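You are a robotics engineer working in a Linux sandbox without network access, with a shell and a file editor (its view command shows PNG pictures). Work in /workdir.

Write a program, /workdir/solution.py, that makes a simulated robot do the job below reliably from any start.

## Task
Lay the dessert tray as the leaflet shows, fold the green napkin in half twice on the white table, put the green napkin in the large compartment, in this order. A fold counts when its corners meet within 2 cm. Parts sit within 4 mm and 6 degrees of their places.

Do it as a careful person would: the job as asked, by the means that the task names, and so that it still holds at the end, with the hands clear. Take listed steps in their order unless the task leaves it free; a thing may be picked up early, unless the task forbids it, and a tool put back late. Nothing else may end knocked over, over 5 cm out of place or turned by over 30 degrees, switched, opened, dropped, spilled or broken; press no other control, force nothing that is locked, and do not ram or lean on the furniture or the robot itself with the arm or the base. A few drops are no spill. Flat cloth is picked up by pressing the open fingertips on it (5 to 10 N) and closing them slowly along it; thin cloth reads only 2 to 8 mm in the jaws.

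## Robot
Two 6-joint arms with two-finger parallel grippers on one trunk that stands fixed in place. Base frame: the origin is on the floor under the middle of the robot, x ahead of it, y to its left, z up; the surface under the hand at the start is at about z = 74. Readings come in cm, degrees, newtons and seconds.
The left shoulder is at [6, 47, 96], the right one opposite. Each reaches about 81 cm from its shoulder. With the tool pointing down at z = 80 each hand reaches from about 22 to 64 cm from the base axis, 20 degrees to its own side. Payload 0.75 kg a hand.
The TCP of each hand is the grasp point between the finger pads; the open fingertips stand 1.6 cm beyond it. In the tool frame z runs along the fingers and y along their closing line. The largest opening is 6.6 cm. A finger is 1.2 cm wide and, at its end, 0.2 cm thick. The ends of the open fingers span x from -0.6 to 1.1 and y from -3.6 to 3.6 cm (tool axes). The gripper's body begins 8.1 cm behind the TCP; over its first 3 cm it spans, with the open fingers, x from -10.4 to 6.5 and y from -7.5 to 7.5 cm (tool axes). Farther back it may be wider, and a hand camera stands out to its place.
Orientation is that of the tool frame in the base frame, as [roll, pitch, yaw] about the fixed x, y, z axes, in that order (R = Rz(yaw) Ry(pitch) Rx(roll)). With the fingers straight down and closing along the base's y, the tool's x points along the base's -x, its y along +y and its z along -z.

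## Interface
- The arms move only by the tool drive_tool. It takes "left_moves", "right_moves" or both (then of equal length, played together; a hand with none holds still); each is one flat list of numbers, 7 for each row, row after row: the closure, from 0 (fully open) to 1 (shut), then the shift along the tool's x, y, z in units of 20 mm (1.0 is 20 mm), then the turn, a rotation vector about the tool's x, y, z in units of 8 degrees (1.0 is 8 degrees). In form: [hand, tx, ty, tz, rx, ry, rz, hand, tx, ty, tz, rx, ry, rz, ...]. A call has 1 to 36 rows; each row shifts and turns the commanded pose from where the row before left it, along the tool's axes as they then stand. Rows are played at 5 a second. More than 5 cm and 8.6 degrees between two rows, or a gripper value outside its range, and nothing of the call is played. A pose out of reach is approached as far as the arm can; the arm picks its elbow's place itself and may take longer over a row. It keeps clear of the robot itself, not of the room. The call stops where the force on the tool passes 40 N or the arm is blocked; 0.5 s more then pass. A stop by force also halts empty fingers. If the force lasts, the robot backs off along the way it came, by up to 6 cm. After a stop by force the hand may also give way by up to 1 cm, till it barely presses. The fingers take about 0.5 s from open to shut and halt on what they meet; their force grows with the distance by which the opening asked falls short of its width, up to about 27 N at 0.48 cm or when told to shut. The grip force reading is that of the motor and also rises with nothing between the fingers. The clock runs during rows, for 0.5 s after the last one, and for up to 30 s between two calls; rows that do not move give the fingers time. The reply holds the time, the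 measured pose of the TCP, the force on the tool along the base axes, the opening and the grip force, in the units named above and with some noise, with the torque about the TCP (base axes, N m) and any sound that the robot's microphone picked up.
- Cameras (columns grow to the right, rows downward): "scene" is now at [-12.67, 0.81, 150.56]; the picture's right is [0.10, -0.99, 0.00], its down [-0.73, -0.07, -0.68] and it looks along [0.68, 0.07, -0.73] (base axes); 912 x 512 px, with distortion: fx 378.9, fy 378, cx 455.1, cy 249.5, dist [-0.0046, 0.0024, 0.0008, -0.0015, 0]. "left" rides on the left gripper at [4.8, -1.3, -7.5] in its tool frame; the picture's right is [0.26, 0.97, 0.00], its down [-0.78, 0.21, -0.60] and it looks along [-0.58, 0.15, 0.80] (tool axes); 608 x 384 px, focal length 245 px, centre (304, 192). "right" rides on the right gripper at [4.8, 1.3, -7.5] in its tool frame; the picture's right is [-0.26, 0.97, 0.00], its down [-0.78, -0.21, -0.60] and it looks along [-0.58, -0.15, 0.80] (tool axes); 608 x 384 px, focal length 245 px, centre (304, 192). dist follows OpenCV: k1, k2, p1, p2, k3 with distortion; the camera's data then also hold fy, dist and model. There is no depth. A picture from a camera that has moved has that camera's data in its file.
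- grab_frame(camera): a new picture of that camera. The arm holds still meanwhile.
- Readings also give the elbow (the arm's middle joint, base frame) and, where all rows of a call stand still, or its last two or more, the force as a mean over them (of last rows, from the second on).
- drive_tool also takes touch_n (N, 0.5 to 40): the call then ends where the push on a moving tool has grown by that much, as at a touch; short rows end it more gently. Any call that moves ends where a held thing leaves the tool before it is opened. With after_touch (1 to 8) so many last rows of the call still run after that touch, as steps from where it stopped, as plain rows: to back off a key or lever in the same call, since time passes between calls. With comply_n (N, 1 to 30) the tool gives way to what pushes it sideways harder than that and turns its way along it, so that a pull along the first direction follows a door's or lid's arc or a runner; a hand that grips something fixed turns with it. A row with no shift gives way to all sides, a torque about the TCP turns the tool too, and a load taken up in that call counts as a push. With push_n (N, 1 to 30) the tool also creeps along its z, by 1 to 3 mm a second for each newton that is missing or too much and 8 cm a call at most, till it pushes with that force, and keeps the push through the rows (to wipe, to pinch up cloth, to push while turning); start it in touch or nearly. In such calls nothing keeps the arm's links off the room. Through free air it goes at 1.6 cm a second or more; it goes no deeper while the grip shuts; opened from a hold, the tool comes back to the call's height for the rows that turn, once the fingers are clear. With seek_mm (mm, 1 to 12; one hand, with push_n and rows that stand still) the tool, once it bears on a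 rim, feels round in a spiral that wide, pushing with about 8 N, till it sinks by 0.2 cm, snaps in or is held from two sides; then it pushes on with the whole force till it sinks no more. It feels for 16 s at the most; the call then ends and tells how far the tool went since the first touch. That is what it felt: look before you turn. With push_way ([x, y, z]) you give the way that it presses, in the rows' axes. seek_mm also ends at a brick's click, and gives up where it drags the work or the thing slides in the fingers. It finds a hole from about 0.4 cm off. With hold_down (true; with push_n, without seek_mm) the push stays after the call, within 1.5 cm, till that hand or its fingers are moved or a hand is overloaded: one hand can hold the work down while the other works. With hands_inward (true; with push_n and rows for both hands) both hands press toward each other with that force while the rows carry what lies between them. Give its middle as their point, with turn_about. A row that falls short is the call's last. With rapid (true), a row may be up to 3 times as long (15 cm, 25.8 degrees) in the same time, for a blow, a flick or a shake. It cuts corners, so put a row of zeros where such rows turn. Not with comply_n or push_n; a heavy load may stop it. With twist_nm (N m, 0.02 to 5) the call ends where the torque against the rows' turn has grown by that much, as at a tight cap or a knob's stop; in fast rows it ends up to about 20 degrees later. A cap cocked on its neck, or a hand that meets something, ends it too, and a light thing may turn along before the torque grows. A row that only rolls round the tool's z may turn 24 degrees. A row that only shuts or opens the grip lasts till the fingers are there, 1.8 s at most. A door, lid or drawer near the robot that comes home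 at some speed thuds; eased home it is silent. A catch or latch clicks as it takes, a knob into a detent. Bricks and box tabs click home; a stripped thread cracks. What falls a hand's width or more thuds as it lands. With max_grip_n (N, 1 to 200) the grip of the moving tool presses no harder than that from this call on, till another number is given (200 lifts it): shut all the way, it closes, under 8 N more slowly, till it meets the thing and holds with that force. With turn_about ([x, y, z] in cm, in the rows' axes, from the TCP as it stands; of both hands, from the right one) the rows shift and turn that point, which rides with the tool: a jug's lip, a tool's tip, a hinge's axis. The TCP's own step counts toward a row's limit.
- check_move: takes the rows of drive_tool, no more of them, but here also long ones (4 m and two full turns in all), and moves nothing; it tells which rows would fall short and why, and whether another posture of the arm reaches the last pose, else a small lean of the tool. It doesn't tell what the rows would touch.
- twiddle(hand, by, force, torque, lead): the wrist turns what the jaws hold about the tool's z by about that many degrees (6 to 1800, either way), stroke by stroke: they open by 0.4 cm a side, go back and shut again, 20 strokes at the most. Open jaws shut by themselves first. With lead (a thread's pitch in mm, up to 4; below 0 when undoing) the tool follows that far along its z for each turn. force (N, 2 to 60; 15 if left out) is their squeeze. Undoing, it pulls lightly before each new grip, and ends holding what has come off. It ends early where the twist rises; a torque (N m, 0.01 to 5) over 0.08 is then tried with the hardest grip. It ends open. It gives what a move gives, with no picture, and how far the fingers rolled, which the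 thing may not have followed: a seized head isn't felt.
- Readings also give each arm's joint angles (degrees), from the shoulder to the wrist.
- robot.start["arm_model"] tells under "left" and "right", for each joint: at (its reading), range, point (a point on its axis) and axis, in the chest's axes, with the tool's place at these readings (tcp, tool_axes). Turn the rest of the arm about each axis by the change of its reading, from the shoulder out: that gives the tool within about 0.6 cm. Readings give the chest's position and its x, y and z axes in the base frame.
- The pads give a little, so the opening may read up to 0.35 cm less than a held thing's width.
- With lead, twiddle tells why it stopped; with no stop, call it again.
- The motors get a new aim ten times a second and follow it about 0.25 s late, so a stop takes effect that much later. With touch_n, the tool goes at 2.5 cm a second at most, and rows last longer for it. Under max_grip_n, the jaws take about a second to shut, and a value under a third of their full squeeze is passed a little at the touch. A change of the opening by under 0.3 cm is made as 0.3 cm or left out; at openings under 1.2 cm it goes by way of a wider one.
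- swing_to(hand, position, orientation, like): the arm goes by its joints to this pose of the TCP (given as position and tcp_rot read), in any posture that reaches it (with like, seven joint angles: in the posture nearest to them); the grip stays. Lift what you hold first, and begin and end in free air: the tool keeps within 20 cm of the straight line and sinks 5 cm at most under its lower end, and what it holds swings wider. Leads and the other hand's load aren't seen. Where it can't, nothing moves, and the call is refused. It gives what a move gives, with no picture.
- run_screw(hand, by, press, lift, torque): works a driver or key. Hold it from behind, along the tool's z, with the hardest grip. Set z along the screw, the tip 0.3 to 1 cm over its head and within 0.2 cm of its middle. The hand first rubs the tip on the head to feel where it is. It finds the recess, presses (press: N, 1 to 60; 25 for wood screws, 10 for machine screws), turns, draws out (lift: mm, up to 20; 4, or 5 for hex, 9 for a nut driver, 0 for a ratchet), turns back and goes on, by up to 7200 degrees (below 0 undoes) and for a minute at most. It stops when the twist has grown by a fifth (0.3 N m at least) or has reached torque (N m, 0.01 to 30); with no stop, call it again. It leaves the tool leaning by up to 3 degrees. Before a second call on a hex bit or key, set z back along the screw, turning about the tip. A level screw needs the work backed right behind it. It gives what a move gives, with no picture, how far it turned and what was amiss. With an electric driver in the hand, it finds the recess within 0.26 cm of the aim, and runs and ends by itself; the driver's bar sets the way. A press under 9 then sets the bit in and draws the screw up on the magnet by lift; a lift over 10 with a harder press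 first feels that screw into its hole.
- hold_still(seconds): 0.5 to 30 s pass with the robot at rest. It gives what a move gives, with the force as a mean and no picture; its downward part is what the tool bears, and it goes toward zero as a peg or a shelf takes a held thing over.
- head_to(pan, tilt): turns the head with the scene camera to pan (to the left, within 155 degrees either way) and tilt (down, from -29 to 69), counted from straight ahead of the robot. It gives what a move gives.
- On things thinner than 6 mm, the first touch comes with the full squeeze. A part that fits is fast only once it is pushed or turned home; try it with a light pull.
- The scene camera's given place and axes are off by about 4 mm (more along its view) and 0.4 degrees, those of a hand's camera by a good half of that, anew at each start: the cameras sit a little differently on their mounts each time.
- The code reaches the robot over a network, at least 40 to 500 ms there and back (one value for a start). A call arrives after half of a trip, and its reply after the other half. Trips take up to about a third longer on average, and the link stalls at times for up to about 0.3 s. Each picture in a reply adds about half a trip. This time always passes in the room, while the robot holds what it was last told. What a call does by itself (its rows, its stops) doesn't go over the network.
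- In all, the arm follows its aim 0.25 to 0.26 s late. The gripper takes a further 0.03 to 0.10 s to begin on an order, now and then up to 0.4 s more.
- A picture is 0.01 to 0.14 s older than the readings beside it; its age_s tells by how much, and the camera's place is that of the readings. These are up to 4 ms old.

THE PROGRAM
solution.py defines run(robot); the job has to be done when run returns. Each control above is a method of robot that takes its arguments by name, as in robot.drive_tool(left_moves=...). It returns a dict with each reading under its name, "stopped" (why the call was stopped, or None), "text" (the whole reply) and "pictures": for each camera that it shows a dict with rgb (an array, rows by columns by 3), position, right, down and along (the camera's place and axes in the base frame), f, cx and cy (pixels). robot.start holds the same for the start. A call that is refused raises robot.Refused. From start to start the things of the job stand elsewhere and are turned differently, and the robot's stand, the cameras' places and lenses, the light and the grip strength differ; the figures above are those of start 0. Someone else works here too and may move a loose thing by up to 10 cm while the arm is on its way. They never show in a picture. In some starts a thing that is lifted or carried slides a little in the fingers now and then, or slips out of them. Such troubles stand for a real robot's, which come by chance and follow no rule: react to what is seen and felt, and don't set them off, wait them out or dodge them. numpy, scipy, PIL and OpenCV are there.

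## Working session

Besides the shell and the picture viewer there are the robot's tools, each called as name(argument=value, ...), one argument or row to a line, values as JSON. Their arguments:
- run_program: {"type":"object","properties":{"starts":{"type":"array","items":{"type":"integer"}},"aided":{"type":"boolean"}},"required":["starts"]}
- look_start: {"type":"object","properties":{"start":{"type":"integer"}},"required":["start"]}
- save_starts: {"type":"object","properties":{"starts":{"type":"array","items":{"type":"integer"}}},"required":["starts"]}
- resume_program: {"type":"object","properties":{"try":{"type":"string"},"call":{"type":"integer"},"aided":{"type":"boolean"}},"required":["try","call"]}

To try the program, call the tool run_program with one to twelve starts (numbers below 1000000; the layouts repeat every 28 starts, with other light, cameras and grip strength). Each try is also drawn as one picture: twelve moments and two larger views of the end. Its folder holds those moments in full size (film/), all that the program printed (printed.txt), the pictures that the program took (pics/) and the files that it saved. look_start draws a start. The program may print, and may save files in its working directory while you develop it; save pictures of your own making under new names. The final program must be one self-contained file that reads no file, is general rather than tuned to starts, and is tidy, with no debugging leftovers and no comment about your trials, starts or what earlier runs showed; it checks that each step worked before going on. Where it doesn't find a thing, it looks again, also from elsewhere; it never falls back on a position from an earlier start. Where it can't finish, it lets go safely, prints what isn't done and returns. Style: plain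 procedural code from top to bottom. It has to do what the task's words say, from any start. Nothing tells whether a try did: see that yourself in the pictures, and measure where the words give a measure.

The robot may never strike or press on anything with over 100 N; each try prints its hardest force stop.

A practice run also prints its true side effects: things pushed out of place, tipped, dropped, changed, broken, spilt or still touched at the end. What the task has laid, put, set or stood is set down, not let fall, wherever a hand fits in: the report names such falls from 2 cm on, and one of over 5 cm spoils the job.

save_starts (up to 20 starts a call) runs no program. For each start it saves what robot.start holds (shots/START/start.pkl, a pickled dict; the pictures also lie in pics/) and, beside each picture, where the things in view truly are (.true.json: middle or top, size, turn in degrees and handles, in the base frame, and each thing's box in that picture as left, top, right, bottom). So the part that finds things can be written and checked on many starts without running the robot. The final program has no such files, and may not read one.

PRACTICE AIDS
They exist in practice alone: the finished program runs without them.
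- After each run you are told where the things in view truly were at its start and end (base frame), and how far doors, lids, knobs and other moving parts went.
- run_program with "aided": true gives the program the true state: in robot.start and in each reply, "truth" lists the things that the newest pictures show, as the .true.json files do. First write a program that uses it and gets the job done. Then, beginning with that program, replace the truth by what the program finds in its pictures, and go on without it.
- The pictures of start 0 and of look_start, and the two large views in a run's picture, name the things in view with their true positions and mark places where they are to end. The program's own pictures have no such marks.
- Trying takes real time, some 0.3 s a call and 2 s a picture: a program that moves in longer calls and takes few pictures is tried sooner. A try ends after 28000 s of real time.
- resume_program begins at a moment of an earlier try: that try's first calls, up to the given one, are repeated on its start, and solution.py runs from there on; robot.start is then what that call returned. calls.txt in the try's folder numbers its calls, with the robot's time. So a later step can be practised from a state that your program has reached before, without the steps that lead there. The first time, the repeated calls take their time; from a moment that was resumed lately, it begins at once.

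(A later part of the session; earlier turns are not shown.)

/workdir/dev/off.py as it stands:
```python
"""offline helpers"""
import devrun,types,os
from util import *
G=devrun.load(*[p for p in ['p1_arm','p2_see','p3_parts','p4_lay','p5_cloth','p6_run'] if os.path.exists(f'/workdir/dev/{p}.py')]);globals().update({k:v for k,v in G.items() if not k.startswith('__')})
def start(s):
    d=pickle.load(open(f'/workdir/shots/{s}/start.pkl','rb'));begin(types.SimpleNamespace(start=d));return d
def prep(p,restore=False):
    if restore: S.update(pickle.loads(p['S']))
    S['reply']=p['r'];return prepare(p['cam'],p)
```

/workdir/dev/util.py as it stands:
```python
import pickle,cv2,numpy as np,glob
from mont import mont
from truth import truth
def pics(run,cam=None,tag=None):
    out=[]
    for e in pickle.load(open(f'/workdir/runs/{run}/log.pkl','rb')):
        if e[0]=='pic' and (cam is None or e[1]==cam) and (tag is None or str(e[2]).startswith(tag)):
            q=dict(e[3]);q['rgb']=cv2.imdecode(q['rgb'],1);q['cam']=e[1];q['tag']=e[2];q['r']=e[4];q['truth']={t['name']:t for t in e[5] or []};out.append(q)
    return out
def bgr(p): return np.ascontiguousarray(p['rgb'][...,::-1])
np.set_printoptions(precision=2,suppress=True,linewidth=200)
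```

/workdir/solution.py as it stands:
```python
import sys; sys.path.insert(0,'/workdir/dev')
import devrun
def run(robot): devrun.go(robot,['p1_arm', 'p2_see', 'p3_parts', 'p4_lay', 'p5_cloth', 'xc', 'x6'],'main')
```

run_program(
  starts=[2,3,10,12,19,23,27,13],
  aided=true,
)

```text
start 2: the program ran to its end; ended at 437 s after 223 calls; force stops 1, the hardest at 40 N; side effects: dt napkin is still touched; picture: runs/019_start2/film.png
truly, at the start (base frame, cm): dessert tray middle [37.9, -40.8, 75.0], turned 178.0 degrees; mousse glass middle [41.1, -8.3, 77.2], turned -163.0 degrees; cherry middle [44.8, -17.5, 75.0], turned 114.0 degrees; cream jug middle [29.1, -7.7, 76.5], turned 22.0 degrees; jug lid middle [52.5, -11.1, 75.3], turned 150.0 degrees; macaron middle [50.7, -5.0, 75.0], turned -176.0 degrees; small spoon middle [33.5, -17.0, 74.5], turned 0.0 degrees; green napkin middle [50.8, 21.2, 76.4], its own corners [[54.9, 17.9, 74.1], [48.7, 10.7, 74.3], [46.3, 18.0, 78.9], [59.0, 32.8, 74.1]], 22% lying open; white table top [52.5, 0.0, 74.0], turned -90.0 degrees; large compartment top [37.7, -48.0, 74.5], turned 178.0 degrees; dessert tray leaflet middle [74.2, 2.2, 87.3], turned -87.0 degrees
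truly, at the end (base frame, cm): dessert tray middle [37.9, -40.8, 75.0], turned 178.0 degrees; mousse glass middle [45.2, -32.4, 78.2], turned 170.0 degrees; cherry middle [44.8, -17.5, 75.0], turned 114.0 degrees; cream jug middle [37.7, -32.2, 77.1], turned -20.0 degrees; jug lid middle [52.5, -11.1, 75.3], turned 150.0 degrees; macaron middle [31.1, -32.0, 75.6], turned 173.0 degrees; small spoon middle [33.5, -17.0, 74.5], turned 0.0 degrees; green napkin middle [46.3, 6.5, 75.2], its own corners [[46.8, 21.1, 74.4], [37.7, 1.5, 76.0], [50.4, -3.3, 77.8], [41.3, 13.2, 75.0]], 28% lying open; white table top [52.5, 0.0, 74.0], turned -90.0 degrees; large compartment top [37.7, -48.0, 74.5], turned 178.0 degrees; dessert tray leaflet middle [74.2, 2.2, 87.3], turned -87.0 degrees
in spread_out
    raise Unfinished("the napkin could not be spread out")
Unfinished: the napkin could not be spread out

start 3: the program ran to its end; ended at 488 s after 218 calls; force stops 2, the hardest at 40 N; side effects: none; picture: runs/019_start3/film.png
truly, at the start (base frame, cm): dessert tray middle [44.5, -46.2, 75.0], turned -172.0 degrees; mousse glass middle [37.2, -13.5, 77.2], turned -76.0 degrees; cherry middle [57.5, 0.5, 75.0], turned -68.0 degrees; cream jug middle [52.5, -15.9, 76.5], turned -86.0 degrees; jug lid middle [45.6, -8.8, 75.3], turned -26.0 degrees; macaron middle [54.4, -5.7, 75.0], turned -67.0 degrees; small spoon middle [35.8, -2.4, 74.5], turned 69.0 degrees; green napkin middle [51.3, 13.0, 76.2], its own corners [[56.7, 10.4, 74.1], [50.6, 3.6, 74.6], [45.9, 7.7, 76.0], [56.3, 22.3, 74.1]], 21% lying open; white table top [57.5, -5.0, 74.0], turned -90.0 degrees; large compartment top [45.5, -53.4, 74.5], turned -172.0 degrees
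truly, at the end (base frame, cm): dessert tray middle [44.6, -46.1, 75.0], turned -172.0 degrees; mousse glass middle [38.5, -15.6, 77.2], turned -80.0 degrees; cherry middle [47.1, 81.9, 75.0], turned 14.0 degrees; cream jug middle [52.5, -15.9, 76.5], turned -86.0 degrees; jug lid middle [50.9, -30.8, 76.1], turned -51.0 degrees; macaron middle [36.4, -38.9, 75.6], turned -92.0 degrees; small spoon middle [45.2, -31.0, 75.7], turned 34.0 degrees; green napkin middle [49.4, 4.5, 74.8], its own corners [[52.8, -10.9, 75.8], [39.1, -9.7, 74.8], [33.4, 19.3, 74.1], [57.8, 17.4, 77.2]], 58% lying open; large compartment top [45.6, -53.3, 74.5], turned -172.0 degrees; dessert tray leaflet middle [76.5, -10.0, 87.3], turned -87.0 degrees
in spread_out
    raise Unfinished("the napkin could not be spread out")
Unfinished: the napkin could not be spread out

start 10: the program ran to its end; ended at 420 s after 209 calls; force stops 3, the hardest at 40 N; side effects: dt napkin is still touched; picture: runs/019_start10/film.png
truly, at the start (base frame, cm): dessert tray middle [57.2, -34.3, 75.0], turned -89.0 degrees; mousse glass middle [56.5, 5.0, 77.2], turned 41.0 degrees; cherry middle [50.6, -16.0, 75.0], turned -168.0 degrees; cream jug middle [48.7, -9.0, 76.5], turned -104.0 degrees; jug lid middle [44.6, 1.2, 75.3], turned -7.0 degrees; macaron middle [63.4, -6.7, 75.0], turned 66.0 degrees; small spoon middle [38.6, 8.5, 74.5], turned -178.0 degrees; green napkin middle [52.2, 31.4, 76.4], its own corners [[56.9, 28.7, 74.1], [53.4, 22.1, 75.4], [47.7, 31.3, 74.1], [56.6, 42.6, 74.1]], 20% lying open; white table top [57.5, 10.0, 74.0], turned -90.0 degrees; large compartment top [64.4, -34.2, 74.5], turned -89.0 degrees
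truly, at the end (base frame, cm): dessert tray middle [57.2, -34.7, 75.0], turned -88.0 degrees; cream jug middle [48.7, -35.3, 77.1], turned -130.0 degrees; small spoon middle [37.6, 79.9, 74.5], turned -81.0 degrees; green napkin middle [27.4, 6.1, 80.2], its own corners [[31.9, 4.6, 74.1], [25.4, 10.8, 97.0], [25.2, 17.4, 74.1], [27.6, 0.8, 75.7]], 15% lying open; large compartment top [64.4, -34.5, 74.5], turned -88.0 degrees; dessert tray leaflet middle [77.0, 19.5, 87.3], turned -90.0 degrees
in spread_out
    raise Unfinished("the napkin could not be spread out")
Unfinished: the napkin could not be spread out

start 12: the program ran to its end; ended at 244 s after 114 calls; force stops 0; side effects: none; picture: runs/019_start12/film.png
truly, at the start (base frame, cm): dessert tray middle [48.6, -44.9, 75.0], turned 87.0 degrees; mousse glass middle [56.5, -23.8, 77.2], turned 156.0 degrees; cherry middle [41.3, -18.8, 75.0], turned 5.0 degrees; cream jug middle [45.4, -10.5, 76.5], turned -75.0 degrees; jug lid middle [54.6, -11.4, 75.3], turned 97.0 degrees; macaron middle [44.6, 0.7, 75.0], turned 97.0 degrees; small spoon middle [30.1, -0.8, 74.5], turned 48.0 degrees; green napkin middle [47.4, 19.9, 76.3], its own corners [[51.2, 16.8, 74.1], [44.4, 11.3, 74.3], [41.4, 16.1, 74.1], [56.3, 30.2, 74.1]], 22% lying open; white table top [52.5, 0.0, 74.0], turned -90.0 degrees; large compartment top [41.4, -44.5, 74.5], turned 87.0 degrees; dessert tray leaflet middle [75.0, 1.5, 87.3], turned -90.0 degrees
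truly, at the end (base frame, cm): dessert tray middle [48.6, -44.9, 75.0], turned 87.0 degrees; mousse glass middle [56.5, -23.8, 77.2], turned 156.0 degrees; cherry middle [41.3, -18.8, 75.0], turned 5.0 degrees; cream jug middle [57.1, -45.0, 77.5], turned -117.0 degrees; jug lid middle [54.6, -11.4, 75.3], turned 97.0 degrees; macaron middle [41.4, 81.6, 75.0], turned -169.0 degrees; small spoon middle [65.2, -46.8, 76.1], turned -14.0 degrees; green napkin middle [33.5, 0.2, 75.6], its own corners [[30.2, -6.9, 75.2], [29.6, -9.1, 75.6], [37.7, 9.6, 74.1], [29.3, -5.0, 77.0]], 25% lying open; white table top [52.5, 0.0, 74.0], turned -90.0 degrees; large compartment top [41.4, -44.5, 74.5], turned 87.0 degrees

start 19: the program ran to its end; ended at 335 s after 141 calls; force stops 0; side effects: none; picture: runs/019_start19/film.png
truly, at the start (base frame, cm): dessert tray middle [41.5, -35.6, 75.0], turned -178.0 degrees; mousse glass middle [53.6, 4.3, 77.2], turned 6.0 degrees; cherry middle [68.1, -14.9, 75.0], turned 120.0 degrees; cream jug middle [50.0, -7.3, 76.5], turned 169.0 degrees; jug lid middle [38.6, 1.8, 75.3], turned 149.0 degrees; macaron middle [45.0, 4.1, 75.0], turned -95.0 degrees; small spoon middle [33.4, -8.3, 74.5], turned -49.0 degrees; green napkin middle [44.3, 26.5, 76.3], its own corners [[51.0, 24.0, 74.1], [47.3, 16.7, 74.7], [36.5, 23.4, 74.1], [53.4, 37.9, 74.1]], 24% lying open; large compartment top [41.8, -42.8, 74.5], turned -178.0 degrees
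truly, at the end (base frame, cm): dessert tray middle [41.5, -35.6, 75.0], turned -178.0 degrees; mousse glass middle [61.5, 82.9, 77.2], turned 81.0 degrees; cherry middle [68.1, -14.9, 75.0], turned 120.0 degrees; cream jug middle [40.7, -27.2, 77.1], turned 156.0 degrees; jug lid middle [51.6, 82.5, 75.3], turned -118.0 degrees; macaron middle [41.3, 83.1, 75.0], turned -5.0 degrees; small spoon middle [42.5, -22.7, 76.1], turned -67.0 degrees; green napkin middle [37.2, 0.4, 75.5], its own corners [[36.0, 2.7, 74.1], [27.7, -7.0, 74.2], [29.4, -4.8, 75.9], [30.6, 0.9, 74.1]], 21% lying open; white table top [57.5, 5.0, 74.0], turned -90.0 degrees; large compartment top [41.8, -42.8, 74.5], turned -178.0 degrees

start 23: the program ran to its end; ended at 409 s after 200 calls; force stops 0; side effects: dt napkin is still touched; picture: runs/019_start23/film.png
truly, at the start (base frame, cm): dessert tray middle [58.2, -38.3, 75.0], turned 80.0 degrees; mousse glass middle [36.9, -15.8, 77.2], turned 90.0 degrees; cherry middle [43.6, -9.2, 75.0], turned 107.0 degrees; cream jug middle [54.9, -18.6, 76.5], turned -154.0 degrees; jug lid middle [59.9, -10.6, 75.3], turned 75.0 degrees; macaron middle [57.0, -3.2, 75.0], turned 27.0 degrees; small spoon middle [25.1, -19.7, 74.5], turned -113.0 degrees; green napkin middle [51.0, 19.8, 76.0], its own corners [[55.7, 14.7, 74.1], [48.9, 8.7, 75.7], [44.3, 25.9, 77.4], [58.0, 29.0, 74.1]], 19% lying open; white table top [52.5, 0.0, 74.0], turned -90.0 degrees; large compartment top [51.1, -37.1, 74.5], turned 80.0 degrees; dessert tray leaflet middle [74.3, 7.5, 87.3], turned -90.0 degrees
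truly, at the end (base frame, cm): dessert tray middle [58.5, -37.7, 75.0], turned 81.0 degrees; mousse glass middle [36.9, -15.8, 77.2], turned 90.0 degrees; cherry middle [42.8, -9.2, 75.0], turned 131.0 degrees; cream jug middle [54.9, -18.6, 76.5], turned -154.0 degrees; jug lid middle [59.9, -10.6, 75.3], turned 75.0 degrees; small spoon middle [25.1, -19.7, 74.5], turned -113.0 degrees; green napkin middle [23.9, 4.4, 88.5], its own corners [[19.8, 11.7, 73.5], [20.3, -4.6, 76.7], [23.8, -7.6, 100.0], [21.0, 7.9, 94.3]], 13% lying open; white table top [52.5, 0.0, 74.0], turned -90.0 degrees; large compartment top [51.3, -36.6, 74.5], turned 81.0 degrees
in spread_out
    raise Unfinished("the napkin could not be spread out")
Unfinished: the napkin could not be spread out

start 27: the program ran to its end; ended at 585 s after 248 calls; force stops 0; side effects: dt napkin is still touched; picture: runs/019_start27/film.png
truly, at the start (base frame, cm): dessert tray middle [48.1, -41.1, 75.0], turned -94.0 degrees; mousse glass middle [32.4, -10.1, 77.2], turned 9.0 degrees; cherry middle [53.5, -1.4, 75.0], turned 46.0 degrees; cream jug middle [45.7, -19.4, 76.5], turned 136.0 degrees; jug lid middle [61.3, -13.3, 75.3], turned -58.0 degrees; macaron middle [59.7, 0.7, 75.0], turned -162.0 degrees; small spoon middle [37.9, 5.8, 74.5], turned 12.0 degrees; green napkin middle [54.4, 22.0, 76.2], its own corners [[60.3, 20.1, 74.1], [53.7, 12.6, 74.4], [49.4, 17.0, 74.2], [60.0, 33.4, 74.1]], 22% lying open; white table top [57.5, 5.0, 74.0], turned -90.0 degrees; large compartment top [55.4, -41.5, 74.5], turned -94.0 degrees
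truly, at the end (base frame, cm): dessert tray middle [48.1, -41.1, 75.0], turned -94.0 degrees; mousse glass middle [40.0, -33.6, 77.8], turned -24.0 degrees; cherry middle [32.5, -49.7, 75.7], turned -7.0 degrees; cream jug middle [45.7, -19.4, 76.5], turned 136.0 degrees; jug lid middle [61.3, -13.3, 75.3], turned -58.0 degrees; macaron middle [41.7, 81.5, 75.0], turned -78.0 degrees; small spoon middle [35.5, 84.8, 74.5], turned 115.0 degrees; green napkin middle [47.5, 4.1, 75.2], its own corners [[46.4, 16.3, 74.1], [36.6, 8.6, 74.6], [45.9, -6.5, 75.8], [40.2, 0.9, 74.9]], 33% lying open; white table top [57.5, 5.0, 74.0], turned -90.0 degrees; dessert tray leaflet middle [79.2, 1.3, 87.3], turned -89.0 degrees
in spread_out
    raise Unfinished("the napkin could not be spread out")
Unfinished: the napkin could not be spread out

start 13: the program ran to its end; ended at 476 s after 203 calls; force stops 1, the hardest at 40 N; side effects: dt napkin is still touched; picture: runs/019_start13/film.png
truly, at the start (base frame, cm): dessert tray middle [61.4, -30.6, 75.0], turned -91.0 degrees; mousse glass middle [41.7, 4.1, 77.2], turned 146.0 degrees; cherry middle [44.0, -3.8, 75.0], turned -116.0 degrees; cream jug middle [51.9, -4.7, 76.5], turned -53.0 degrees; jug lid middle [50.0, 2.2, 75.3], turned 180.0 degrees; macaron middle [60.2, -2.6, 75.0], turned -1.0 degrees; small spoon middle [35.1, -12.7, 74.5], turned 85.0 degrees; green napkin middle [45.9, 25.6, 76.6], its own corners [[51.9, 21.0, 74.1], [44.6, 14.7, 74.1], [37.7, 24.3, 76.3], [50.0, 39.3, 75.6]], 20% lying open; white table top [57.5, 5.0, 74.0], turned -90.0 degrees; large compartment top [68.7, -30.7, 74.5], turned -91.0 degrees
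truly, at the end (base frame, cm): dessert tray middle [61.3, -31.4, 75.0], turned -89.0 degrees; mousse glass middle [57.4, 75.1, 77.2], turned -133.0 degrees; cherry middle [46.5, -40.7, 75.7], turned 176.0 degrees; cream jug middle [52.8, -31.9, 77.1], turned -76.0 degrees; macaron middle [53.6, -38.3, 75.8], turned -30.0 degrees; small spoon middle [35.1, -12.7, 74.5], turned 85.0 degrees; green napkin middle [47.7, 8.6, 75.4], its own corners [[52.2, 16.3, 75.3], [49.5, -8.3, 76.8], [49.1, 18.7, 76.8], [32.2, 21.5, 74.6]], 35% lying open; white table top [57.5, 5.0, 74.0], turned -90.0 degrees; dessert tray leaflet middle [78.2, 8.3, 87.3], turned -95.0 degrees
in spread_out
    raise Unfinished("the napkin could not be spread out")
Unfinished: the napkin could not be spread out
```

```bash
cd /workdir/dev; cat devrun.py; cat sv.py; cat cv.py; cat mock.py
```

```text
"""dev-only wrapper: logs every call"""
import pickle,time,cv2,sys,traceback,numpy as np
np.set_printoptions(precision=2,suppress=True,linewidth=220)
class Logged:
    def __init__(s,robot):
        s.robot=robot;s.start=robot.start;s.Refused=robot.Refused;s.log=[];s.last=robot.start;s.t0=time.time();s.truth={};s.n=0;s.S={};s.tag=''
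        s.truth.update({t['name']:t for t in robot.start.get('truth') or []})
    def __getattr__(s,name):
        def call(**k):
            r=getattr(s.robot,name)(**k);s.n+=1
            s.truth.update({t['name']:t for t in r.get('truth') or []})
            who='>'.join(f.name for f in traceback.extract_stack()[-5:-1])
            if name=='grab_frame':
                q=dict(r['pictures'][k['camera']]);q['rgb']=cv2.imencode('.png',q['rgb'])[1];q['n']=s.n;q['who']=who
                q['S']=pickle.dumps({a:b for a,b in s.S.items() if a not in('robot','reply')})
                s.log.append(('pic',k['camera'],s.tag,q,{a:b for a,b in s.last.items() if a!='pictures'},list(s.truth.values())))
            else:
                if 'left_position' in r: s.last=r
                s.log.append((name,k,who,{a:b for a,b in r.items() if a!='pictures'},s.n))
                if r.get('stopped') and 'touch_n' not in k: print('  STOP',s.n,who,r['stopped'][:150])
            return r
        return call
    def save(s):
        pickle.dump(s.log,open('log.pkl','wb'));print('real',round(time.time()-s.t0))
def load(*parts):
    g={}
    g['note']=lambda *a:print(getattr(g.get('L'),'n',''),*[round(float(x),2) if isinstance(x,(float,np.floating)) else x for x in a])
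    for p in parts: exec(compile(open(f'/workdir/dev/{p}.py').read(),p+'.py','exec'),g)
    return g
def go(robot,parts,main):
    g=load(*parts);L=Logged(robot);L.S=g['S'];g['L']=L
    out=sys.stdout;sys.stdout=open('out.txt','w',buffering=1)
    try: g[main](L)
    except Exception: traceback.print_exc(file=sys.stdout);print(traceback.format_exc()[-120:],file=out)
    finally: L.save();sys.stdout=out
"""sv.py cam tagprefix(,..) runs...: montage of raw pictures"""
from util import *
import sys
cam,tags=sys.argv[1],sys.argv[2].split(',');ims=[]
for pat in sys.argv[3:]:
  for d in sorted(glob.glob(f'/workdir/runs/{pat}*')):
    run=d.split('/')[-1]
    for p in pics(run):
        if (cam=='all' or p['cam']==cam or cam=='hand' and p['cam']!='scene') and any(str(p['tag']).startswith(t) or t==str(p['n']) for t in tags):
            im=bgr(p)
            if p['cam']=='scene': im=cv2.resize(im[100:420,130:637],(608,384),interpolation=cv2.INTER_CUBIC)
            ims.append(cv2.putText(im,f"{run} {p['n']} {p['tag']}",(5,18),0,.55,(0,255,255),2))
n=len(ims)
if n>12: ims=[cv2.resize(i,(456,288),interpolation=cv2.INTER_AREA) for i in ims]
mont(ims,4 if n>12 else 3 if n!=4 else 2,'a.png');print(n)
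"""cv.py run n n run n..: pictures with cloth outline, corners, truth"""
from off import *
import sys
def drawc(raw,size=None):
    q=prep(raw,True);im=bgr(raw).copy() if raw['cam']!='scene' else np.uint8(np.clip(q['rgb'][...,::-1]*200,0,255)).copy()
    try:
        ring=outline(cloth_map(q));px=project(q,np.c_[ring,np.full(len(ring),74.2)])
        for p in px: cv2.circle(im,np.int32(p).tolist(),0,(255,0,255),-1)
        for c in corners_of(ring):
            a,b=project(q,np.array([at(c['place'],74.2),at(c['place']+2*c['inward'],74.2)]));cv2.line(im,np.int32(a).tolist(),np.int32(b).tolist(),(0,255,255),1)
    except Exception as e: print(e)
    if NAPKIN in raw['truth']:
      for p in project(q,np.array(raw['truth'][NAPKIN]['own_corners'])): cv2.circle(im,np.int32(p).tolist(),3,(0,0,255),1)
    if raw['cam']=='scene': im=cv2.resize(im[190:382,250:554],(608,384),interpolation=cv2.INTER_CUBIC)
    return cv2.putText(im,f"{raw['n']} {raw['tag']}",(5,375),0,.6,(0,255,255),2)
if __name__=='__main__':
    ims=[]
    for a in sys.argv[1:]:
        if '_' in a: P={p['n']:p for p in pics(a)};continue
        ims.append(drawc(P[min(k for k in P if k>=int(a))]))
    if len(ims)>9: ims=[cv2.resize(i,(456,288),interpolation=cv2.INTER_AREA) for i in ims]
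    mont(ims,4 if len(ims)>9 else 3 if len(ims)!=4 else 2,'a.png')
"""mock.py start run: dry run of the stub with kinematic arms and canned pictures"""
from off import *
import sys,os,itertools
from scipy.spatial.transform import Rotation
s=int(sys.argv[1]);P=pics(sys.argv[2]);seq=[int(a) for a in sys.argv[3:]]
class Mock:
    Refused=RuntimeError
    def __init__(m):
        m.start=pickle.load(open(f'/workdir/shots/{s}/start.pkl','rb'));m.start['truth']=list(truth(s).values());m.r={k:v for k,v in m.start.items() if k!='pictures'};m.r['stopped']=None;m.k=0
    def drive_tool(m,**k):
        for h in SIDE:
            if h+'_moves' not in k: continue
            p=np.array(m.r[h+'_position']);R=Rotation.from_euler('xyz',m.r[h+'_tcp_rot'],degrees=True).as_matrix();rows=np.reshape(k[h+'_moves'],(-1,7));worst=99
            for row in rows: p=p+R@row[1:4]*2;R=R@rot_vec(row[4:]*8);worst=min(worst,ease(h,p,R))
            if worst<-6: print('  mock: ease',h,round(worst),p)
            m.r={**m.r,h+'_position':list(p),h+'_tcp_rot':list(Rotation.from_matrix(R).as_euler('xyz',degrees=True)),h+'_gripper_width':max(6.6*(1-row[0]),.2),'t':m.r['t']+len(rows)/5+.5}
        return m.r
    def head_to(m,**k): return m.r
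    def hold_still(m,**k): return m.r
    def grab_frame(m,camera):
        c=[p for p in P if p['cam']==camera]
        if camera=='scene': p=min(c,key=lambda p:abs(p['n']-seq[min(m.k,len(seq)-1)]));m.k+=1
        else: p=c[-1]
        return {**m.r,'pictures':{camera:p}}
os.makedirs(f'/tmp/m_start{s}',exist_ok=True);os.chdir(f'/tmp/m_start{s}');g={};exec(open('/workdir/solution.py').read(),g);g['run'](Mock());print(open('out.txt').read())
```

```bash
cd /workdir/dev; for s in 12 19; do echo == $s; cut -c1-200 ../runs/019_start$s/out.txt; done; python sv.py scene state,hang,laid,down,fold,lift 019_start12
```

```text
== 12
21 cleared 61.1 79.29
21 lane -5
23 STATE [] 0 0.22 [([42.0, 12.0], 85), ([53.0, 35.0], 93), ([38.0, 19.0], 108)]
30 PINCH left yaw -104.63 lean -0.0 f 6.0 [0.04 0.04 0.17] w 0.29
34 STATE ['left'] 0 0.33 [([27.0, 3.0], 88), ([38.0, 4.0], 108), ([29.0, 23.0], 123)]
41 PINCH right yaw 60.71 lean 20.0 f 3.3 [-0.29  0.23  0.07] w 0.24
44 hang open 0.14 top 108.6 [[31.1, 6.3, 88.3], [29.6, -6.7, 105.4], [29.4, 16.8, 88.5], [32.4, 27.3, 102.6]] w 0.29 0.24 real 305
46 STATE ['left', 'right'] 0 0.38 [([34.0, 17.0], 85), ([35.0, 7.0], 94)]
55 PINCH left yaw -10.72 lean -0.0 f 6.8 [ 0.32 -0.6   0.08] w 0.18
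58 hang open 0.15 top 107.5 [[32.0, -7.8, 84.2], [30.1, -6.6, 105.5], [27.7, 21.5, 104.3], [36.0, 18.3, 79.8]] w 0.18 0.24 real 404
60 STATE ['left', 'right'] 1 0.56 [([33.0, -7.0], 102), ([29.0, 20.0], 83)]
64 STATE [] 1 0.57 [([33.0, -7.0], 102), ([48.0, -9.0], 76), ([54.0, -4.0], 135), ([55.0, 17.0], 128), ([52.0, 22.0], 107), ([48.0, 22.0], 136), ([29.0, 20.0], 83)]
65 CHECKPOINT spread 156.6
72 PINCH right yaw 9.47 lean 10.0 f 2.0 [0.02 0.18 0.  ] w 0.18
79 PINCH left yaw 9.47 lean -0.0 f 10.5 [ 0.29 -0.45  0.07] w 0.2
79 off {'left': array([ 1.25, -4.45]), 'right': array([0.84, 3.99])} 19.07
82 hang open 0.17 top 107.7 [[27.8, -6.5, 107.5], [36.2, -9.8, 81.2], [37.2, 15.0, 77.7], [28.9, 11.1, 102.0]] w 0.2 0.18 real 532
84 near {'left': array([26.18, 13.92]), 'right': array([ 29.39, -12.41])}
89 down open 0.36 top 77.9 [[27.6, -7.9, 77.0], [27.4, -9.0, 74.3], [30.7, 17.2, 74.1], [28.8, 7.5, 74.3]] w 0.2 0.18 real 584
93 fold1 open 0.38 top 77.8 [[27.3, -7.6, 77.4], [26.7, -8.0, 74.4], [31.1, 17.5, 74.1], [28.5, 8.5, 74.1]] w 5.39 5.37 real 603
93 GAPS fold1 [ 3.1 25.9  9.4 16.5 25.6 16.6]
94 CHECKPOINT fold1 209.8
95 rect [33.84  3.04] [16.45 29.1 ] 7.28
102 PINCH left yaw 7.28 lean 10.0 f 2.5 [ 0.16 -0.32  0.15] w 0.15
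104 lift open 0.37 top 77.9 [[27.4, -8.0, 77.1], [26.8, -8.2, 74.4], [30.4, 17.2, 74.1], [28.7, 6.9, 74.1]] w 0.15 5.37 real 640
106 lift open 0.27 top 92.7 [[27.9, -0.9, 77.1], [29.4, -8.0, 75.7], [30.4, 17.3, 74.1], [29.9, 0.8, 77.7]] w 0.15 5.37 real 652
109 down2 open 0.25 top 79.4 [[30.0, -6.4, 75.1], [29.6, -9.1, 75.6], [37.7, 9.6, 74.1], [29.8, -4.6, 76.8]] w 0.15 5.37 real 678
113 fold2 open 0.25 top 79.4 [[30.2, -6.9, 75.2], [29.6, -9.1, 75.6], [37.7, 9.6, 74.1], [29.3, -5.0, 77.0]] w 5.37 5.37 real 694
113 GAPS fold2 [ 2.3 20.4 17.1  2.8 18.2  4.3]
114 CHECKPOINT fold2 244.3
real 695
== 19
33 cleared 90.3 121.97
33 lane -5
35 STATE [] 0 0.24 [([36.0, 24.0], 95), ([45.0, 16.0], 107), ([51.0, 22.0], 136), ([53.0, 41.0], 75)]
42 PINCH left yaw 73.34 lean -0.0 f 7.6 [ 0.4  -0.12  0.17] w 0.34
46 STATE ['left'] 0 0.2 [([40.0, 15.0], 101), ([49.0, 16.0], 123), ([38.0, 19.0], 138)]
50 STATE [] 0 0.22 [([38.0, 16.0], 93), ([48.0, 15.0], 120), ([54.0, 32.0], 116), ([48.0, 35.0], 132), ([43.0, 33.0], 121), ([38.0, 21.0], 138)]
57 PINCH left yaw 46.94 lean -0.0 f 10.6 [ 0.17 -0.12  0.14] w 0.19
61 STATE ['left'] 0 0.32 [([33.0, 15.0], 119), ([37.0, -0.0], 85), ([44.0, 3.0], 133)]
68 PINCH right yaw 73.93 lean 20.0 f 0.9 [0.2  0.18 0.27] w 1.06
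71 hang open 0.18 top 108.4 [[30.6, 14.7, 84.3], [31.1, -6.8, 108.4], [34.3, 13.7, 84.0], [30.9, 30.9, 102.3]] w 0.19 1.04 real 546
73 STATE ['left', 'right'] 0 0.42 [([33.0, 15.0], 91)]
82 PINCH left yaw -1.58 lean -0.0 f 5.0 [ 0.29 -0.47  0.22] w 0.19
85 hang open 0.17 top 108.5 [[30.9, 22.4, 107.0], [31.2, -7.0, 108.5], [31.9, -5.7, 76.8], [31.4, 16.5, 80.0]] w 0.19 1.02 real 660
87 STATE ['left', 'right'] 1 0.62 [([26.0, -6.0], 90), ([33.0, 22.0], 91)]
91 STATE [] 1 0.63 [([26.0, -6.0], 92), ([53.0, -8.0], 121), ([56.0, 18.0], 104), ([50.0, 22.0], 99), ([33.0, 22.0], 91)]
92 CHECKPOINT spread 237.2
99 PINCH right yaw 31.57 lean 10.0 f 7.0 [0.22 0.23 0.16] w 0.22
106 PINCH left yaw -58.43 lean -0.0 f 9.4 [-0.04 -0.46  0.17] w 0.37
106 off {'left': array([ 3.28, -3.4 ]), 'right': array([2.83, 3.59])} 21.76
109 hang open 0.12 top 108.7 [[38.1, 7.6, 84.8], [31.9, -4.8, 78.2], [31.6, -6.7, 107.2], [28.5, 14.7, 107.6]] w 0.35 0.22 real 811
111 near {'left': array([33.9 , 16.51]), 'right': array([28.82, -5.2 ])}
116 down open 0.35 top 78.2 [[35.9, 8.2, 74.1], [27.4, -5.1, 74.3], [30.2, -6.2, 76.7], [32.7, 14.2, 77.7]] w 0.37 0.22 real 867
120 fold1 open 0.37 top 77.3 [[35.5, 8.2, 74.1], [28.1, -6.8, 74.3], [30.7, -8.1, 76.6], [29.8, 13.6, 76.0]] w 5.36 5.39 real 908
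120 GAPS fold1 [16.7  3.7 21.7  8.1 17.2 20.5]
121 CHECKPOINT fold1 298.9
122 rect [38.54  3.58] [17.42 26.42] -7.31
129 PINCH left yaw -7.31 lean 10.0 f 5.6 [ 0.36 -0.19  0.33] w 0.18
131 lift open 0.35 top 77.4 [[35.6, 6.4, 74.1], [28.1, -7.0, 74.3], [30.6, -7.7, 76.5], [29.7, 11.5, 75.8]] w 0.18 5.39 real 967
133 lift open 0.21 top 92.6 [[35.5, 6.5, 74.1], [28.5, -7.5, 74.2], [30.1, 0.6, 79.7], [31.3, 9.8, 79.6]] w 0.18 5.39 real 982
136 down2 open 0.21 top 80.2 [[36.0, 2.7, 74.0], [27.8, -7.0, 74.2], [29.3, -3.9, 76.9], [30.7, 0.9, 74.1]] w 0.18 5.39 real 1010
140 fold2 open 0.21 top 80.0 [[36.0, 2.7, 74.1], [27.7, -7.0, 74.2], [29.4, -4.8, 75.9], [30.6, 0.9, 74.1]] w 5.38 5.39 real 1026
140 GAPS fold2 [12.8  3.3  6.1  5.7 10.2  8.4]
141 CHECKPOINT fold2 335.0
real 1027
15
```

View /workdir/dev/a.png

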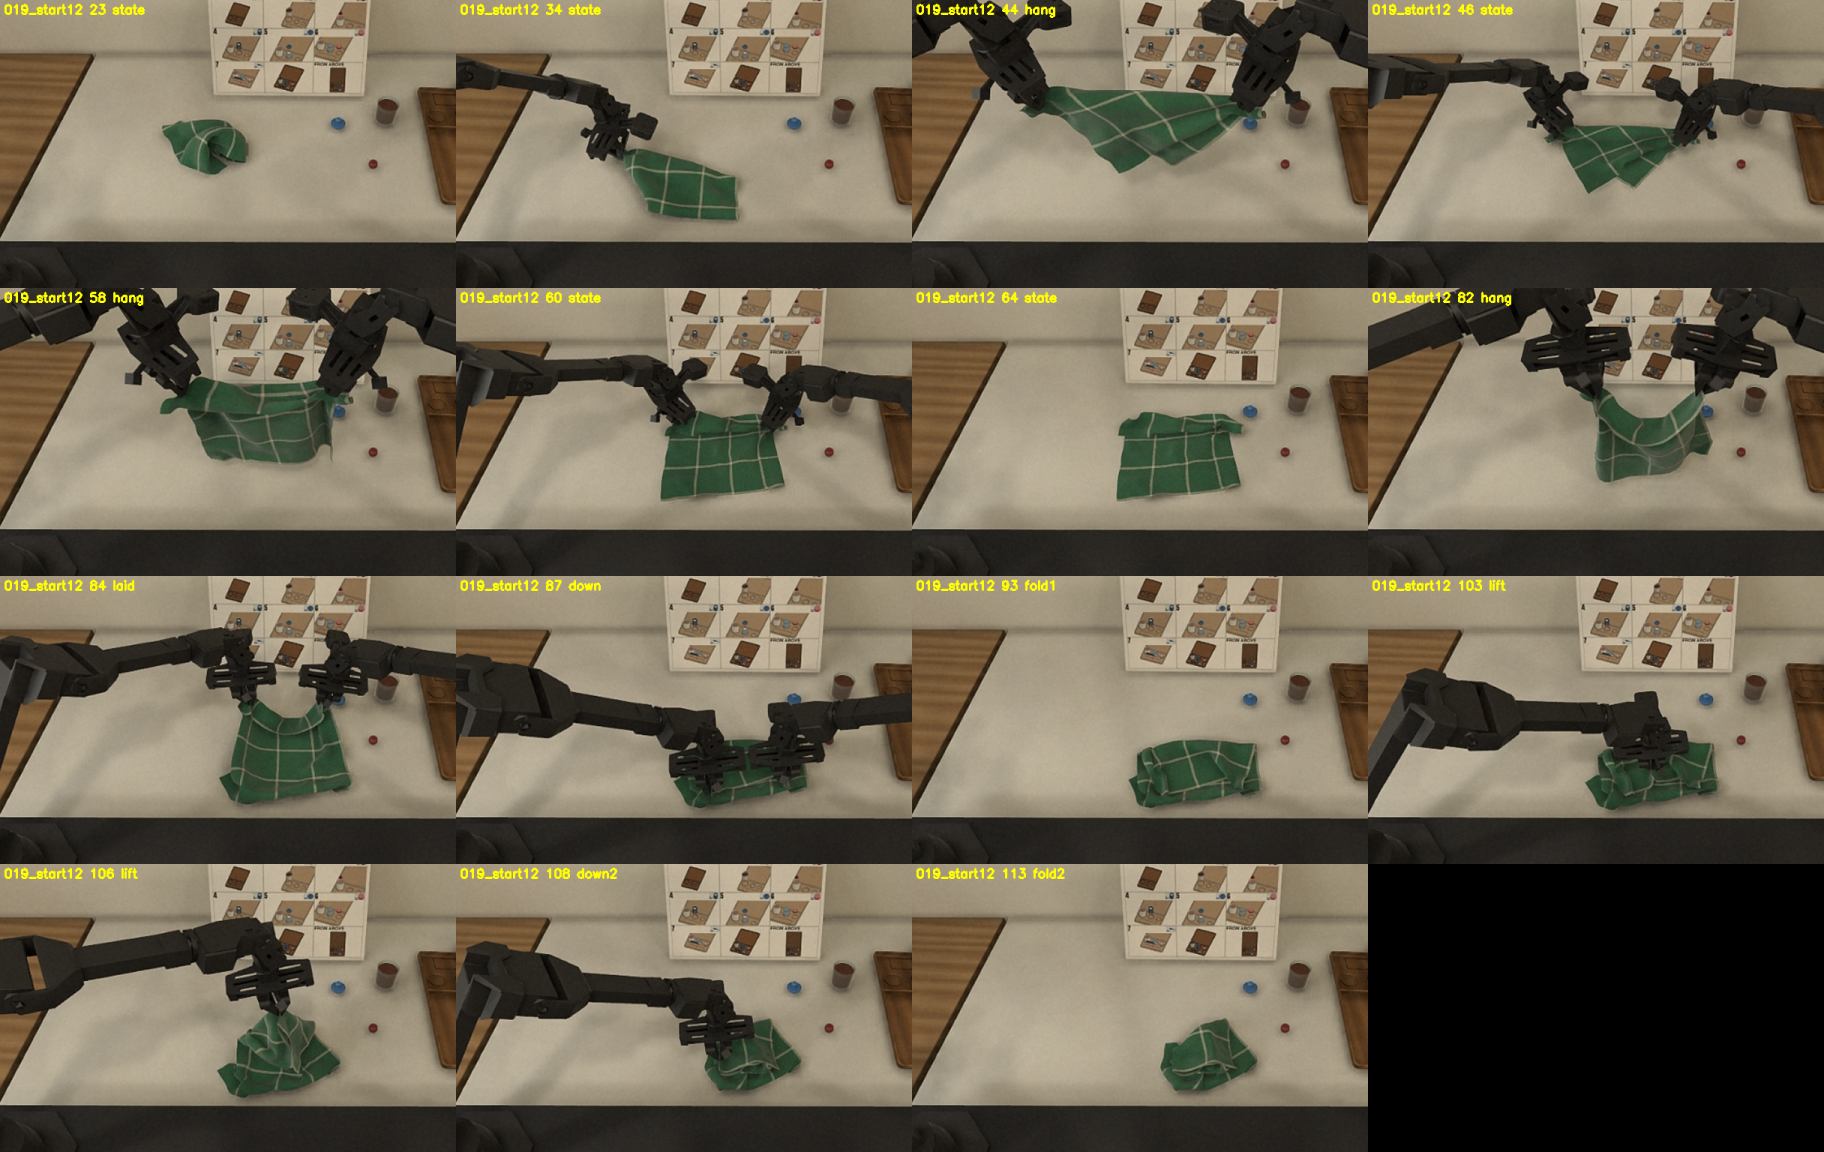

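```bash
cd /workdir/dev; for s in 2 27; do echo == $s; cut -c1-170 ../runs/019_start$s/out.txt | head -50; done; python sv.py scene state,hang 019_start27
```

```text
== 2
20 cleared 50.4 69.4
20 lane -5
22 STATE [] 0 0.22 [([47.0, 13.0], 108), ([49.0, 11.0], 121), ([56.0, 11.0], 94), ([59.0, 24.0], 125), ([59.0, 33.0], 109), ([55.0, 36.0], 97), ([48.0, 32.0], 130)]
29 PINCH left yaw -95.42 lean -0.0 f 6.5 [ 0.28 -0.11  0.18] w 0.25
33 STATE ['left'] 0 0.35 [([25.0, 7.0], 110), ([39.0, 4.0], 108), ([25.0, 16.0], 123)]
40 PINCH right yaw 36.05 lean 10.0 f -1.8 [ 0.01  0.11 -0.09] w 0.22
43 hang open 0.21 top 107.4 [[35.8, 7.7, 85.4], [27.6, -5.8, 103.6], [27.6, 15.0, 87.1], [31.2, 28.7, 103.8]] w 0.25 0.19 real 326
45 STATE ['left', 'right'] 0 0.39 [([39.0, 4.0], 141), ([33.0, 16.0], 91)]
54 PINCH left yaw -8.44 lean -0.0 f 6.9 [ 0.3  -0.35  0.1 ] w 0.22
57 hang open 0.15 top 107.4 [[31.0, -11.0, 81.8], [27.5, -5.9, 103.4], [29.7, 18.2, 106.7], [33.2, 20.1, 80.1]] w 0.22 0.19 real 444
59 STATE ['left', 'right'] 0 0.61 [([32.0, -12.0], 94), ([29.0, 19.0], 87)]
68 PINCH right yaw 52.49 lean -0.0 f 2.2 [ 0.07  0.19 -0.07] w 0.19
71 hang open 0.15 top 107.6 [[28.6, -8.3, 103.6], [34.3, 8.0, 90.6], [29.6, 25.1, 106.9], [30.2, 9.5, 84.7]] w 0.22 0.19 real 554
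73 STATE ['left', 'right'] 0 0.36 [([32.0, 9.0], 105)]
82 PINCH left yaw 3.12 lean -0.0 f 6.8 [ 0.13 -0.06  0.08] w 0.15
  STOP 84 guide>move>follow>drive stopped in row 4 (left hand): the held thing left the tool; the commanded pose is now the measured one
85 hang open 0.2 top 98.1 [[40.7, -8.1, 93.7], [47.9, -9.2, 75.7], [43.2, 9.7, 76.7], [37.6, -9.9, 74.1]] w 0.0 0.19 real 658
87 STATE ['right'] 0 0.2 [([60.0, -10.0], 139), ([64.0, -9.0], 125), ([69.0, -3.0], 70), ([52.0, 7.0], 146), ([44.0, 12.0], 91)]
94 PINCH left yaw -75.41 lean 10.0 f 5.2 [ 0.2  -0.22  0.25] w 0.19
97 hang open 0.19 top 108.1 [[28.7, -8.3, 103.0], [33.5, 10.4, 87.7], [28.8, 26.0, 107.2], [28.1, 9.0, 83.5]] w 0.19 0.19 real 740
99 STATE ['left', 'right'] 0 0.44 [([29.0, 8.0], 109)]
108 PINCH right yaw 34.88 lean 20.0 f -0.1 [ 0.26  0.06 -0.04] w 0.19
111 hang open 0.16 top 107.6 [[29.1, -6.3, 79.5], [37.3, 19.6, 83.4], [29.1, 20.0, 106.0], [28.0, -7.9, 105.5]] w 0.19 0.19 real 850
113 STATE ['left', 'right'] 0 0.54 [([26.0, -8.0], 88), ([35.0, 18.0], 143)]
122 PINCH left yaw 45.77 lean -10.0 f 5.9 [-0.01 -0.17  0.08] w 0.19
125 hang open 0.15 top 107.6 [[29.2, 17.1, 107.5], [31.2, 18.9, 80.5], [37.4, -0.8, 79.9], [28.0, -7.3, 104.5]] w 0.19 0.19 real 974
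127 STATE ['left', 'right'] 0 0.52 [([30.0, -7.0], 100), ([30.0, 18.0], 107)]
136 PINCH right yaw 91.62 lean 40.0 f -2.3 [-0.07  0.12  0.09] w 0.19
139 hang open 0.15 top 107.7 [[29.2, 13.1, 107.4], [30.0, -4.9, 103.7], [28.5, -8.4, 80.0], [39.8, 6.8, 89.4]] w 0.19 0.19 real 1079
141 STATE ['left', 'right'] 0 0.44 [([27.0, -10.0], 102), ([37.0, 11.0], 128)]
150 PINCH left yaw 79.42 lean -20.0 f 12.6 [-0.82 -1.72  2.7 ] w 0.0
152 STATE ['right'] 0 0.45 [([27.0, -11.0], 100), ([38.0, -12.0], 72), ([54.0, 7.0], 43), ([49.0, 11.0], 149), ([37.0, 11.0], 130)]
159 PINCH left yaw 81.66 lean -30.0 f 0.6 [ 0.31  1.14 10.16] w 0.0
161 STATE ['right'] 0 0.45 [([27.0, -12.0], 97), ([38.0, -12.0], 94), ([55.0, 8.0], 31), ([49.0, 11.0], 144), ([37.0, 11.0], 128)]
  STOP 165 pinch>move>follow>drive stopped in row 11 (left hand): the force on the tool passed its limit at 40 N (the readings are from after the stop) (hand on the other
168 PINCH left yaw 83.58 lean -20.0 f -23.4 [-0.18 -1.77  3.27] w 0.0
170 STATE ['right'] 0 0.46 [([27.0, -12.0], 104), ([38.0, -12.0], 93), ([55.0, 10.0], 60), ([49.0, 11.0], 144), ([37.0, 11.0], 129)]
177 PINCH left yaw 82.26 lean -30.0 f 2.0 [ 0.49 -0.29  0.29] w 0.19
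180 hang open 0.12 top 107.4 [[30.4, 7.1, 92.7], [29.4, -4.9, 104.5], [28.4, 19.3, 104.1], [32.8, 13.4, 78.3]] w 0.19 0.19 real 1282
182 STATE ['left', 'right'] 0 0.34 [([30.0, 11.0], 109)]
191 PINCH right yaw 23.37 lean 30.0 f 1.2 [0.16 0.39 0.07] w 0.15
194 hang open 0.14 top 107.2 [[30.5, -9.8, 77.2], [38.2, 13.2, 79.8], [28.8, 14.6, 103.8], [29.5, -8.1, 104.1]] w 0.19 0.15 real 1386
196 STATE ['left', 'right'] 0 0.57 [([24.0, -11.0], 88), ([27.0, 14.0], 109)]
205 PINCH left yaw 60.25 lean -20.0 f 2.5 [-0.03 -0.2   0.17] w 0.19
208 hang open 0.13 top 108.3 [[28.9, 19.2, 103.2], [27.5, 21.5, 83.0], [32.4, 7.4, 81.5], [27.6, -6.2, 104.7]] w 0.19 0.19 real 1496
210 STATE ['left', 'right'] 0 0.53 [([30.0, -1.0], 145), ([28.0, 20.0], 103)]
219 PINCH right yaw 42.0 lean 10.0 f 2.2 [0.26 0.07 0.02] w 0.22
222 hang open 0.16 top 108.3 [[28.4, 21.1, 103.7], [29.8, 2.0, 90.9], [31.5, -3.4, 107.6], [37.4, 12.6, 92.0]] w 0.19 0.22 real 1650
Traceback (most recent call last):
  File "/workdir/dev/devrun.py", line 33, in go
== 27
27 cleared 77.9 100.14
27 lane -5
29 STATE [] 0 0.22 [([45.0, 21.0], 119), ([49.0, 18.0], 114), ([54.0, 13.0], 82), ([56.0, 37.0], 97)]
36 PINCH left yaw -95.32 lean -0.0 f 5.7 [ 0.29 -0.07  0.05] w 0.2
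40 STATE ['left'] 0 0.37 [([27.0, 7.0], 99), ([30.0, 4.0], 129), ([45.0, 7.0], 129), ([30.0, 17.0], 120)]
47 PINCH right yaw 19.55 lean 20.0 f 4.7 [0.05 0.38 0.52] w 0.23
50 hang open 0.21 top 106.9 [[35.8, 9.1, 82.9], [31.1, -7.8, 101.9], [30.7, 14.5, 87.7], [33.5, 30.7, 100.8]] w 0.17 0.23 real 354
52 STATE ['left', 'right'] 0 0.43 [([33.0, 9.0], 94)]
61 PINCH left yaw 10.17 lean -0.0 f 8.8 [ 0.25 -0.04  0.1 ] w 0.2
64 hang open 0.14 top 106.5 [[30.0, 17.7, 105.6], [30.6, -7.2, 101.9], [34.9, 18.6, 96.2], [32.6, 16.4, 79.4]] w 0.2 0.23 real 468
66 STATE ['left', 'right'] 0 0.34 [([33.0, 6.0], 136), ([33.0, 16.0], 64)]
75 PINCH right yaw 20.92 lean 20.0 f 4.6 [0.22 0.28 0.54] w 0.17
78 hang open 0.14 top 107.0 [[30.2, 16.5, 105.5], [39.4, 7.0, 81.2], [33.9, -11.0, 85.6], [28.7, -7.7, 97.1]] w 0.2 0.17 real 616
80 STATE ['left', 'right'] 0 0.47 [([34.0, -12.0], 136), ([34.0, 10.0], 126)]
89 PINCH left yaw -61.05 lean 10.0 f 4.8 [ 0.31 -0.39  0.25] w 0.33
92 hang open 0.14 top 107.3 [[33.0, 3.2, 81.3], [30.9, 15.1, 102.7], [28.8, 1.6, 86.9], [27.9, 0.8, 100.8]] w 0.33 0.17 real 730
94 STATE ['left', 'right'] 0 0.32 [([32.0, 6.0], 48)]
103 PINCH right yaw 39.06 lean 20.0 f 4.7 [0.45 0.13 0.47] w 1.09
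106 hang open 0.15 top 107.3 [[33.4, 10.4, 78.7], [30.9, 13.8, 102.6], [32.2, -6.8, 107.3], [36.5, -4.3, 74.9]] w 0.33 1.06 real 837
108 STATE ['left', 'right'] 0 0.5 [([29.0, -3.0], 95), ([35.0, 17.0], 107)]
117 PINCH left yaw 38.24 lean -0.0 f 8.1 [ 0.16 -0.19  0.14] w 0.17
120 hang open 0.12 top 107.6 [[36.2, 21.2, 76.2], [38.4, 0.3, 77.6], [31.8, -6.6, 107.6], [30.2, 18.3, 102.4]] w 0.17 1.06 real 955
122 STATE ['left', 'right'] 0 0.63 [([32.0, -10.0], 66), ([27.0, 23.0], 74)]
131 PINCH right yaw 73.9 lean 10.0 f 11.2 [-0.23  0.37  0.37] w 0.17
134 hang open 0.14 top 106.7 [[33.4, 8.4, 80.2], [32.2, -7.1, 98.5], [32.6, 9.2, 86.4], [32.0, 26.6, 103.8]] w 0.17 0.17 real 1052
136 STATE ['left', 'right'] 0 0.43 [([30.0, 9.0], 86)]
145 PINCH left yaw 4.34 lean -0.0 f 6.2 [ 0.08 -0.19  0.15] w 0.2
148 hang open 0.17 top 107.3 [[31.8, 20.0, 105.3], [31.1, -6.6, 99.5], [34.6, -6.9, 82.2], [33.6, 17.6, 81.5]] w 0.2 0.17 real 1150
150 STATE ['left', 'right'] 0 0.6 [([34.0, -11.0], 84), ([33.0, 21.0], 96)]
159 PINCH right yaw 48.43 lean 10.0 f 4.1 [0.18 0.42 0.31] w 0.23
162 hang open 0.15 top 107.3 [[31.7, 26.6, 105.4], [36.7, 4.3, 87.9], [29.9, -6.0, 106.9], [33.4, 12.3, 83.6]] w 0.2 0.23 real 1258
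164 STATE ['left', 'right'] 0 0.37 [([34.0, 12.0], 99)]
173 PINCH left yaw -6.48 lean -0.0 f 6.3 [ 0.46 -0.43  0.1 ] w 0.23
176 hang open 0.15 top 107.1 [[36.8, 21.8, 79.2], [38.4, -4.1, 80.5], [30.0, -6.1, 107.0], [30.7, 19.0, 104.2]] w 0.23 0.23 real 1361
178 STATE ['left', 'right'] 0 0.59 [([31.0, -4.0], 141), ([32.0, -9.0], 104), ([32.0, 22.0], 57)]
187 PINCH right yaw 76.69 lean 48.0 f 1.0 [0.32 0.19 0.77] w 0.2
190 hang open 0.14 top 108.2 [[35.1, -3.5, 99.9], [36.2, -7.9, 81.4], [38.3, 1.2, 80.3], [31.1, 13.1, 105.8]] w 0.23 0.17 real 1477
192 STATE ['left', 'right'] 0 0.5 [([34.0, -10.0], 136), ([37.0, -13.0], 137), ([30.0, 9.0], 105)]
201 PINCH left yaw -30.26 lean -0.0 f 9.6 [ 0.34 -0.19  0.11] w 0.33
204 hang open 0.17 top 108.3 [[33.7, -1.2, 102.1], [28.7, 9.2, 90.4], [34.9, 15.1, 105.8], [37.2, -1.8, 88.2]] w 0.33 0.17 real 1602
206 STATE ['left', 'right'] 0 0.29 [([41.0, 11.0], 142), ([39.0, 8.0], 130)]
215 PINCH right yaw 28.36 lean 30.0 f 2.7 [0.23 0.1  0.59] w 0.17
218 hang open 0.14 top 108.3 [[37.0, -9.9, 81.6], [31.0, -3.1, 101.3], [34.9, 8.0, 106.1], [38.0, 9.7, 79.6]] w 0.33 0.17 real 1714
220 STATE ['left', 'right'] 0 0.4 [([33.0, -8.0], 66), ([35.0, 12.0], 88)]
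229 PINCH left yaw 75.14 lean -20.0 f 6.9 [ 0.38 -0.61  1.23] w 0.17
232 hang open 0.13 top 106.7 [[32.9, 14.4, 99.4], [32.1, -1.8, 102.2], [37.3, -1.8, 76.5], [34.7, 13.1, 82.9]] w 0.17 0.17 real 1829
234 STATE ['left', 'right'] 0 0.34 [([30.0, 2.0], 87), ([41.0, 17.0], 92)]
  STOP 242 take_corner>pinch>set_jaws>drive stopped in row 3 (right hand): the held thing left the tool; the commanded pose is now the measured one
244 PINCH right yaw 20.66 lean 10.0 f 8.4 [0.4  0.22 0.47] w 0.23
247 hang open 0.12 top 108.3 [[27.5, 15.4, 101.6], [36.0, 8.6, 84.1], [28.4, -8.8, 100.3], [33.2, 0.2, 91.3]] w 0.17 0.23 real 1941
31
```

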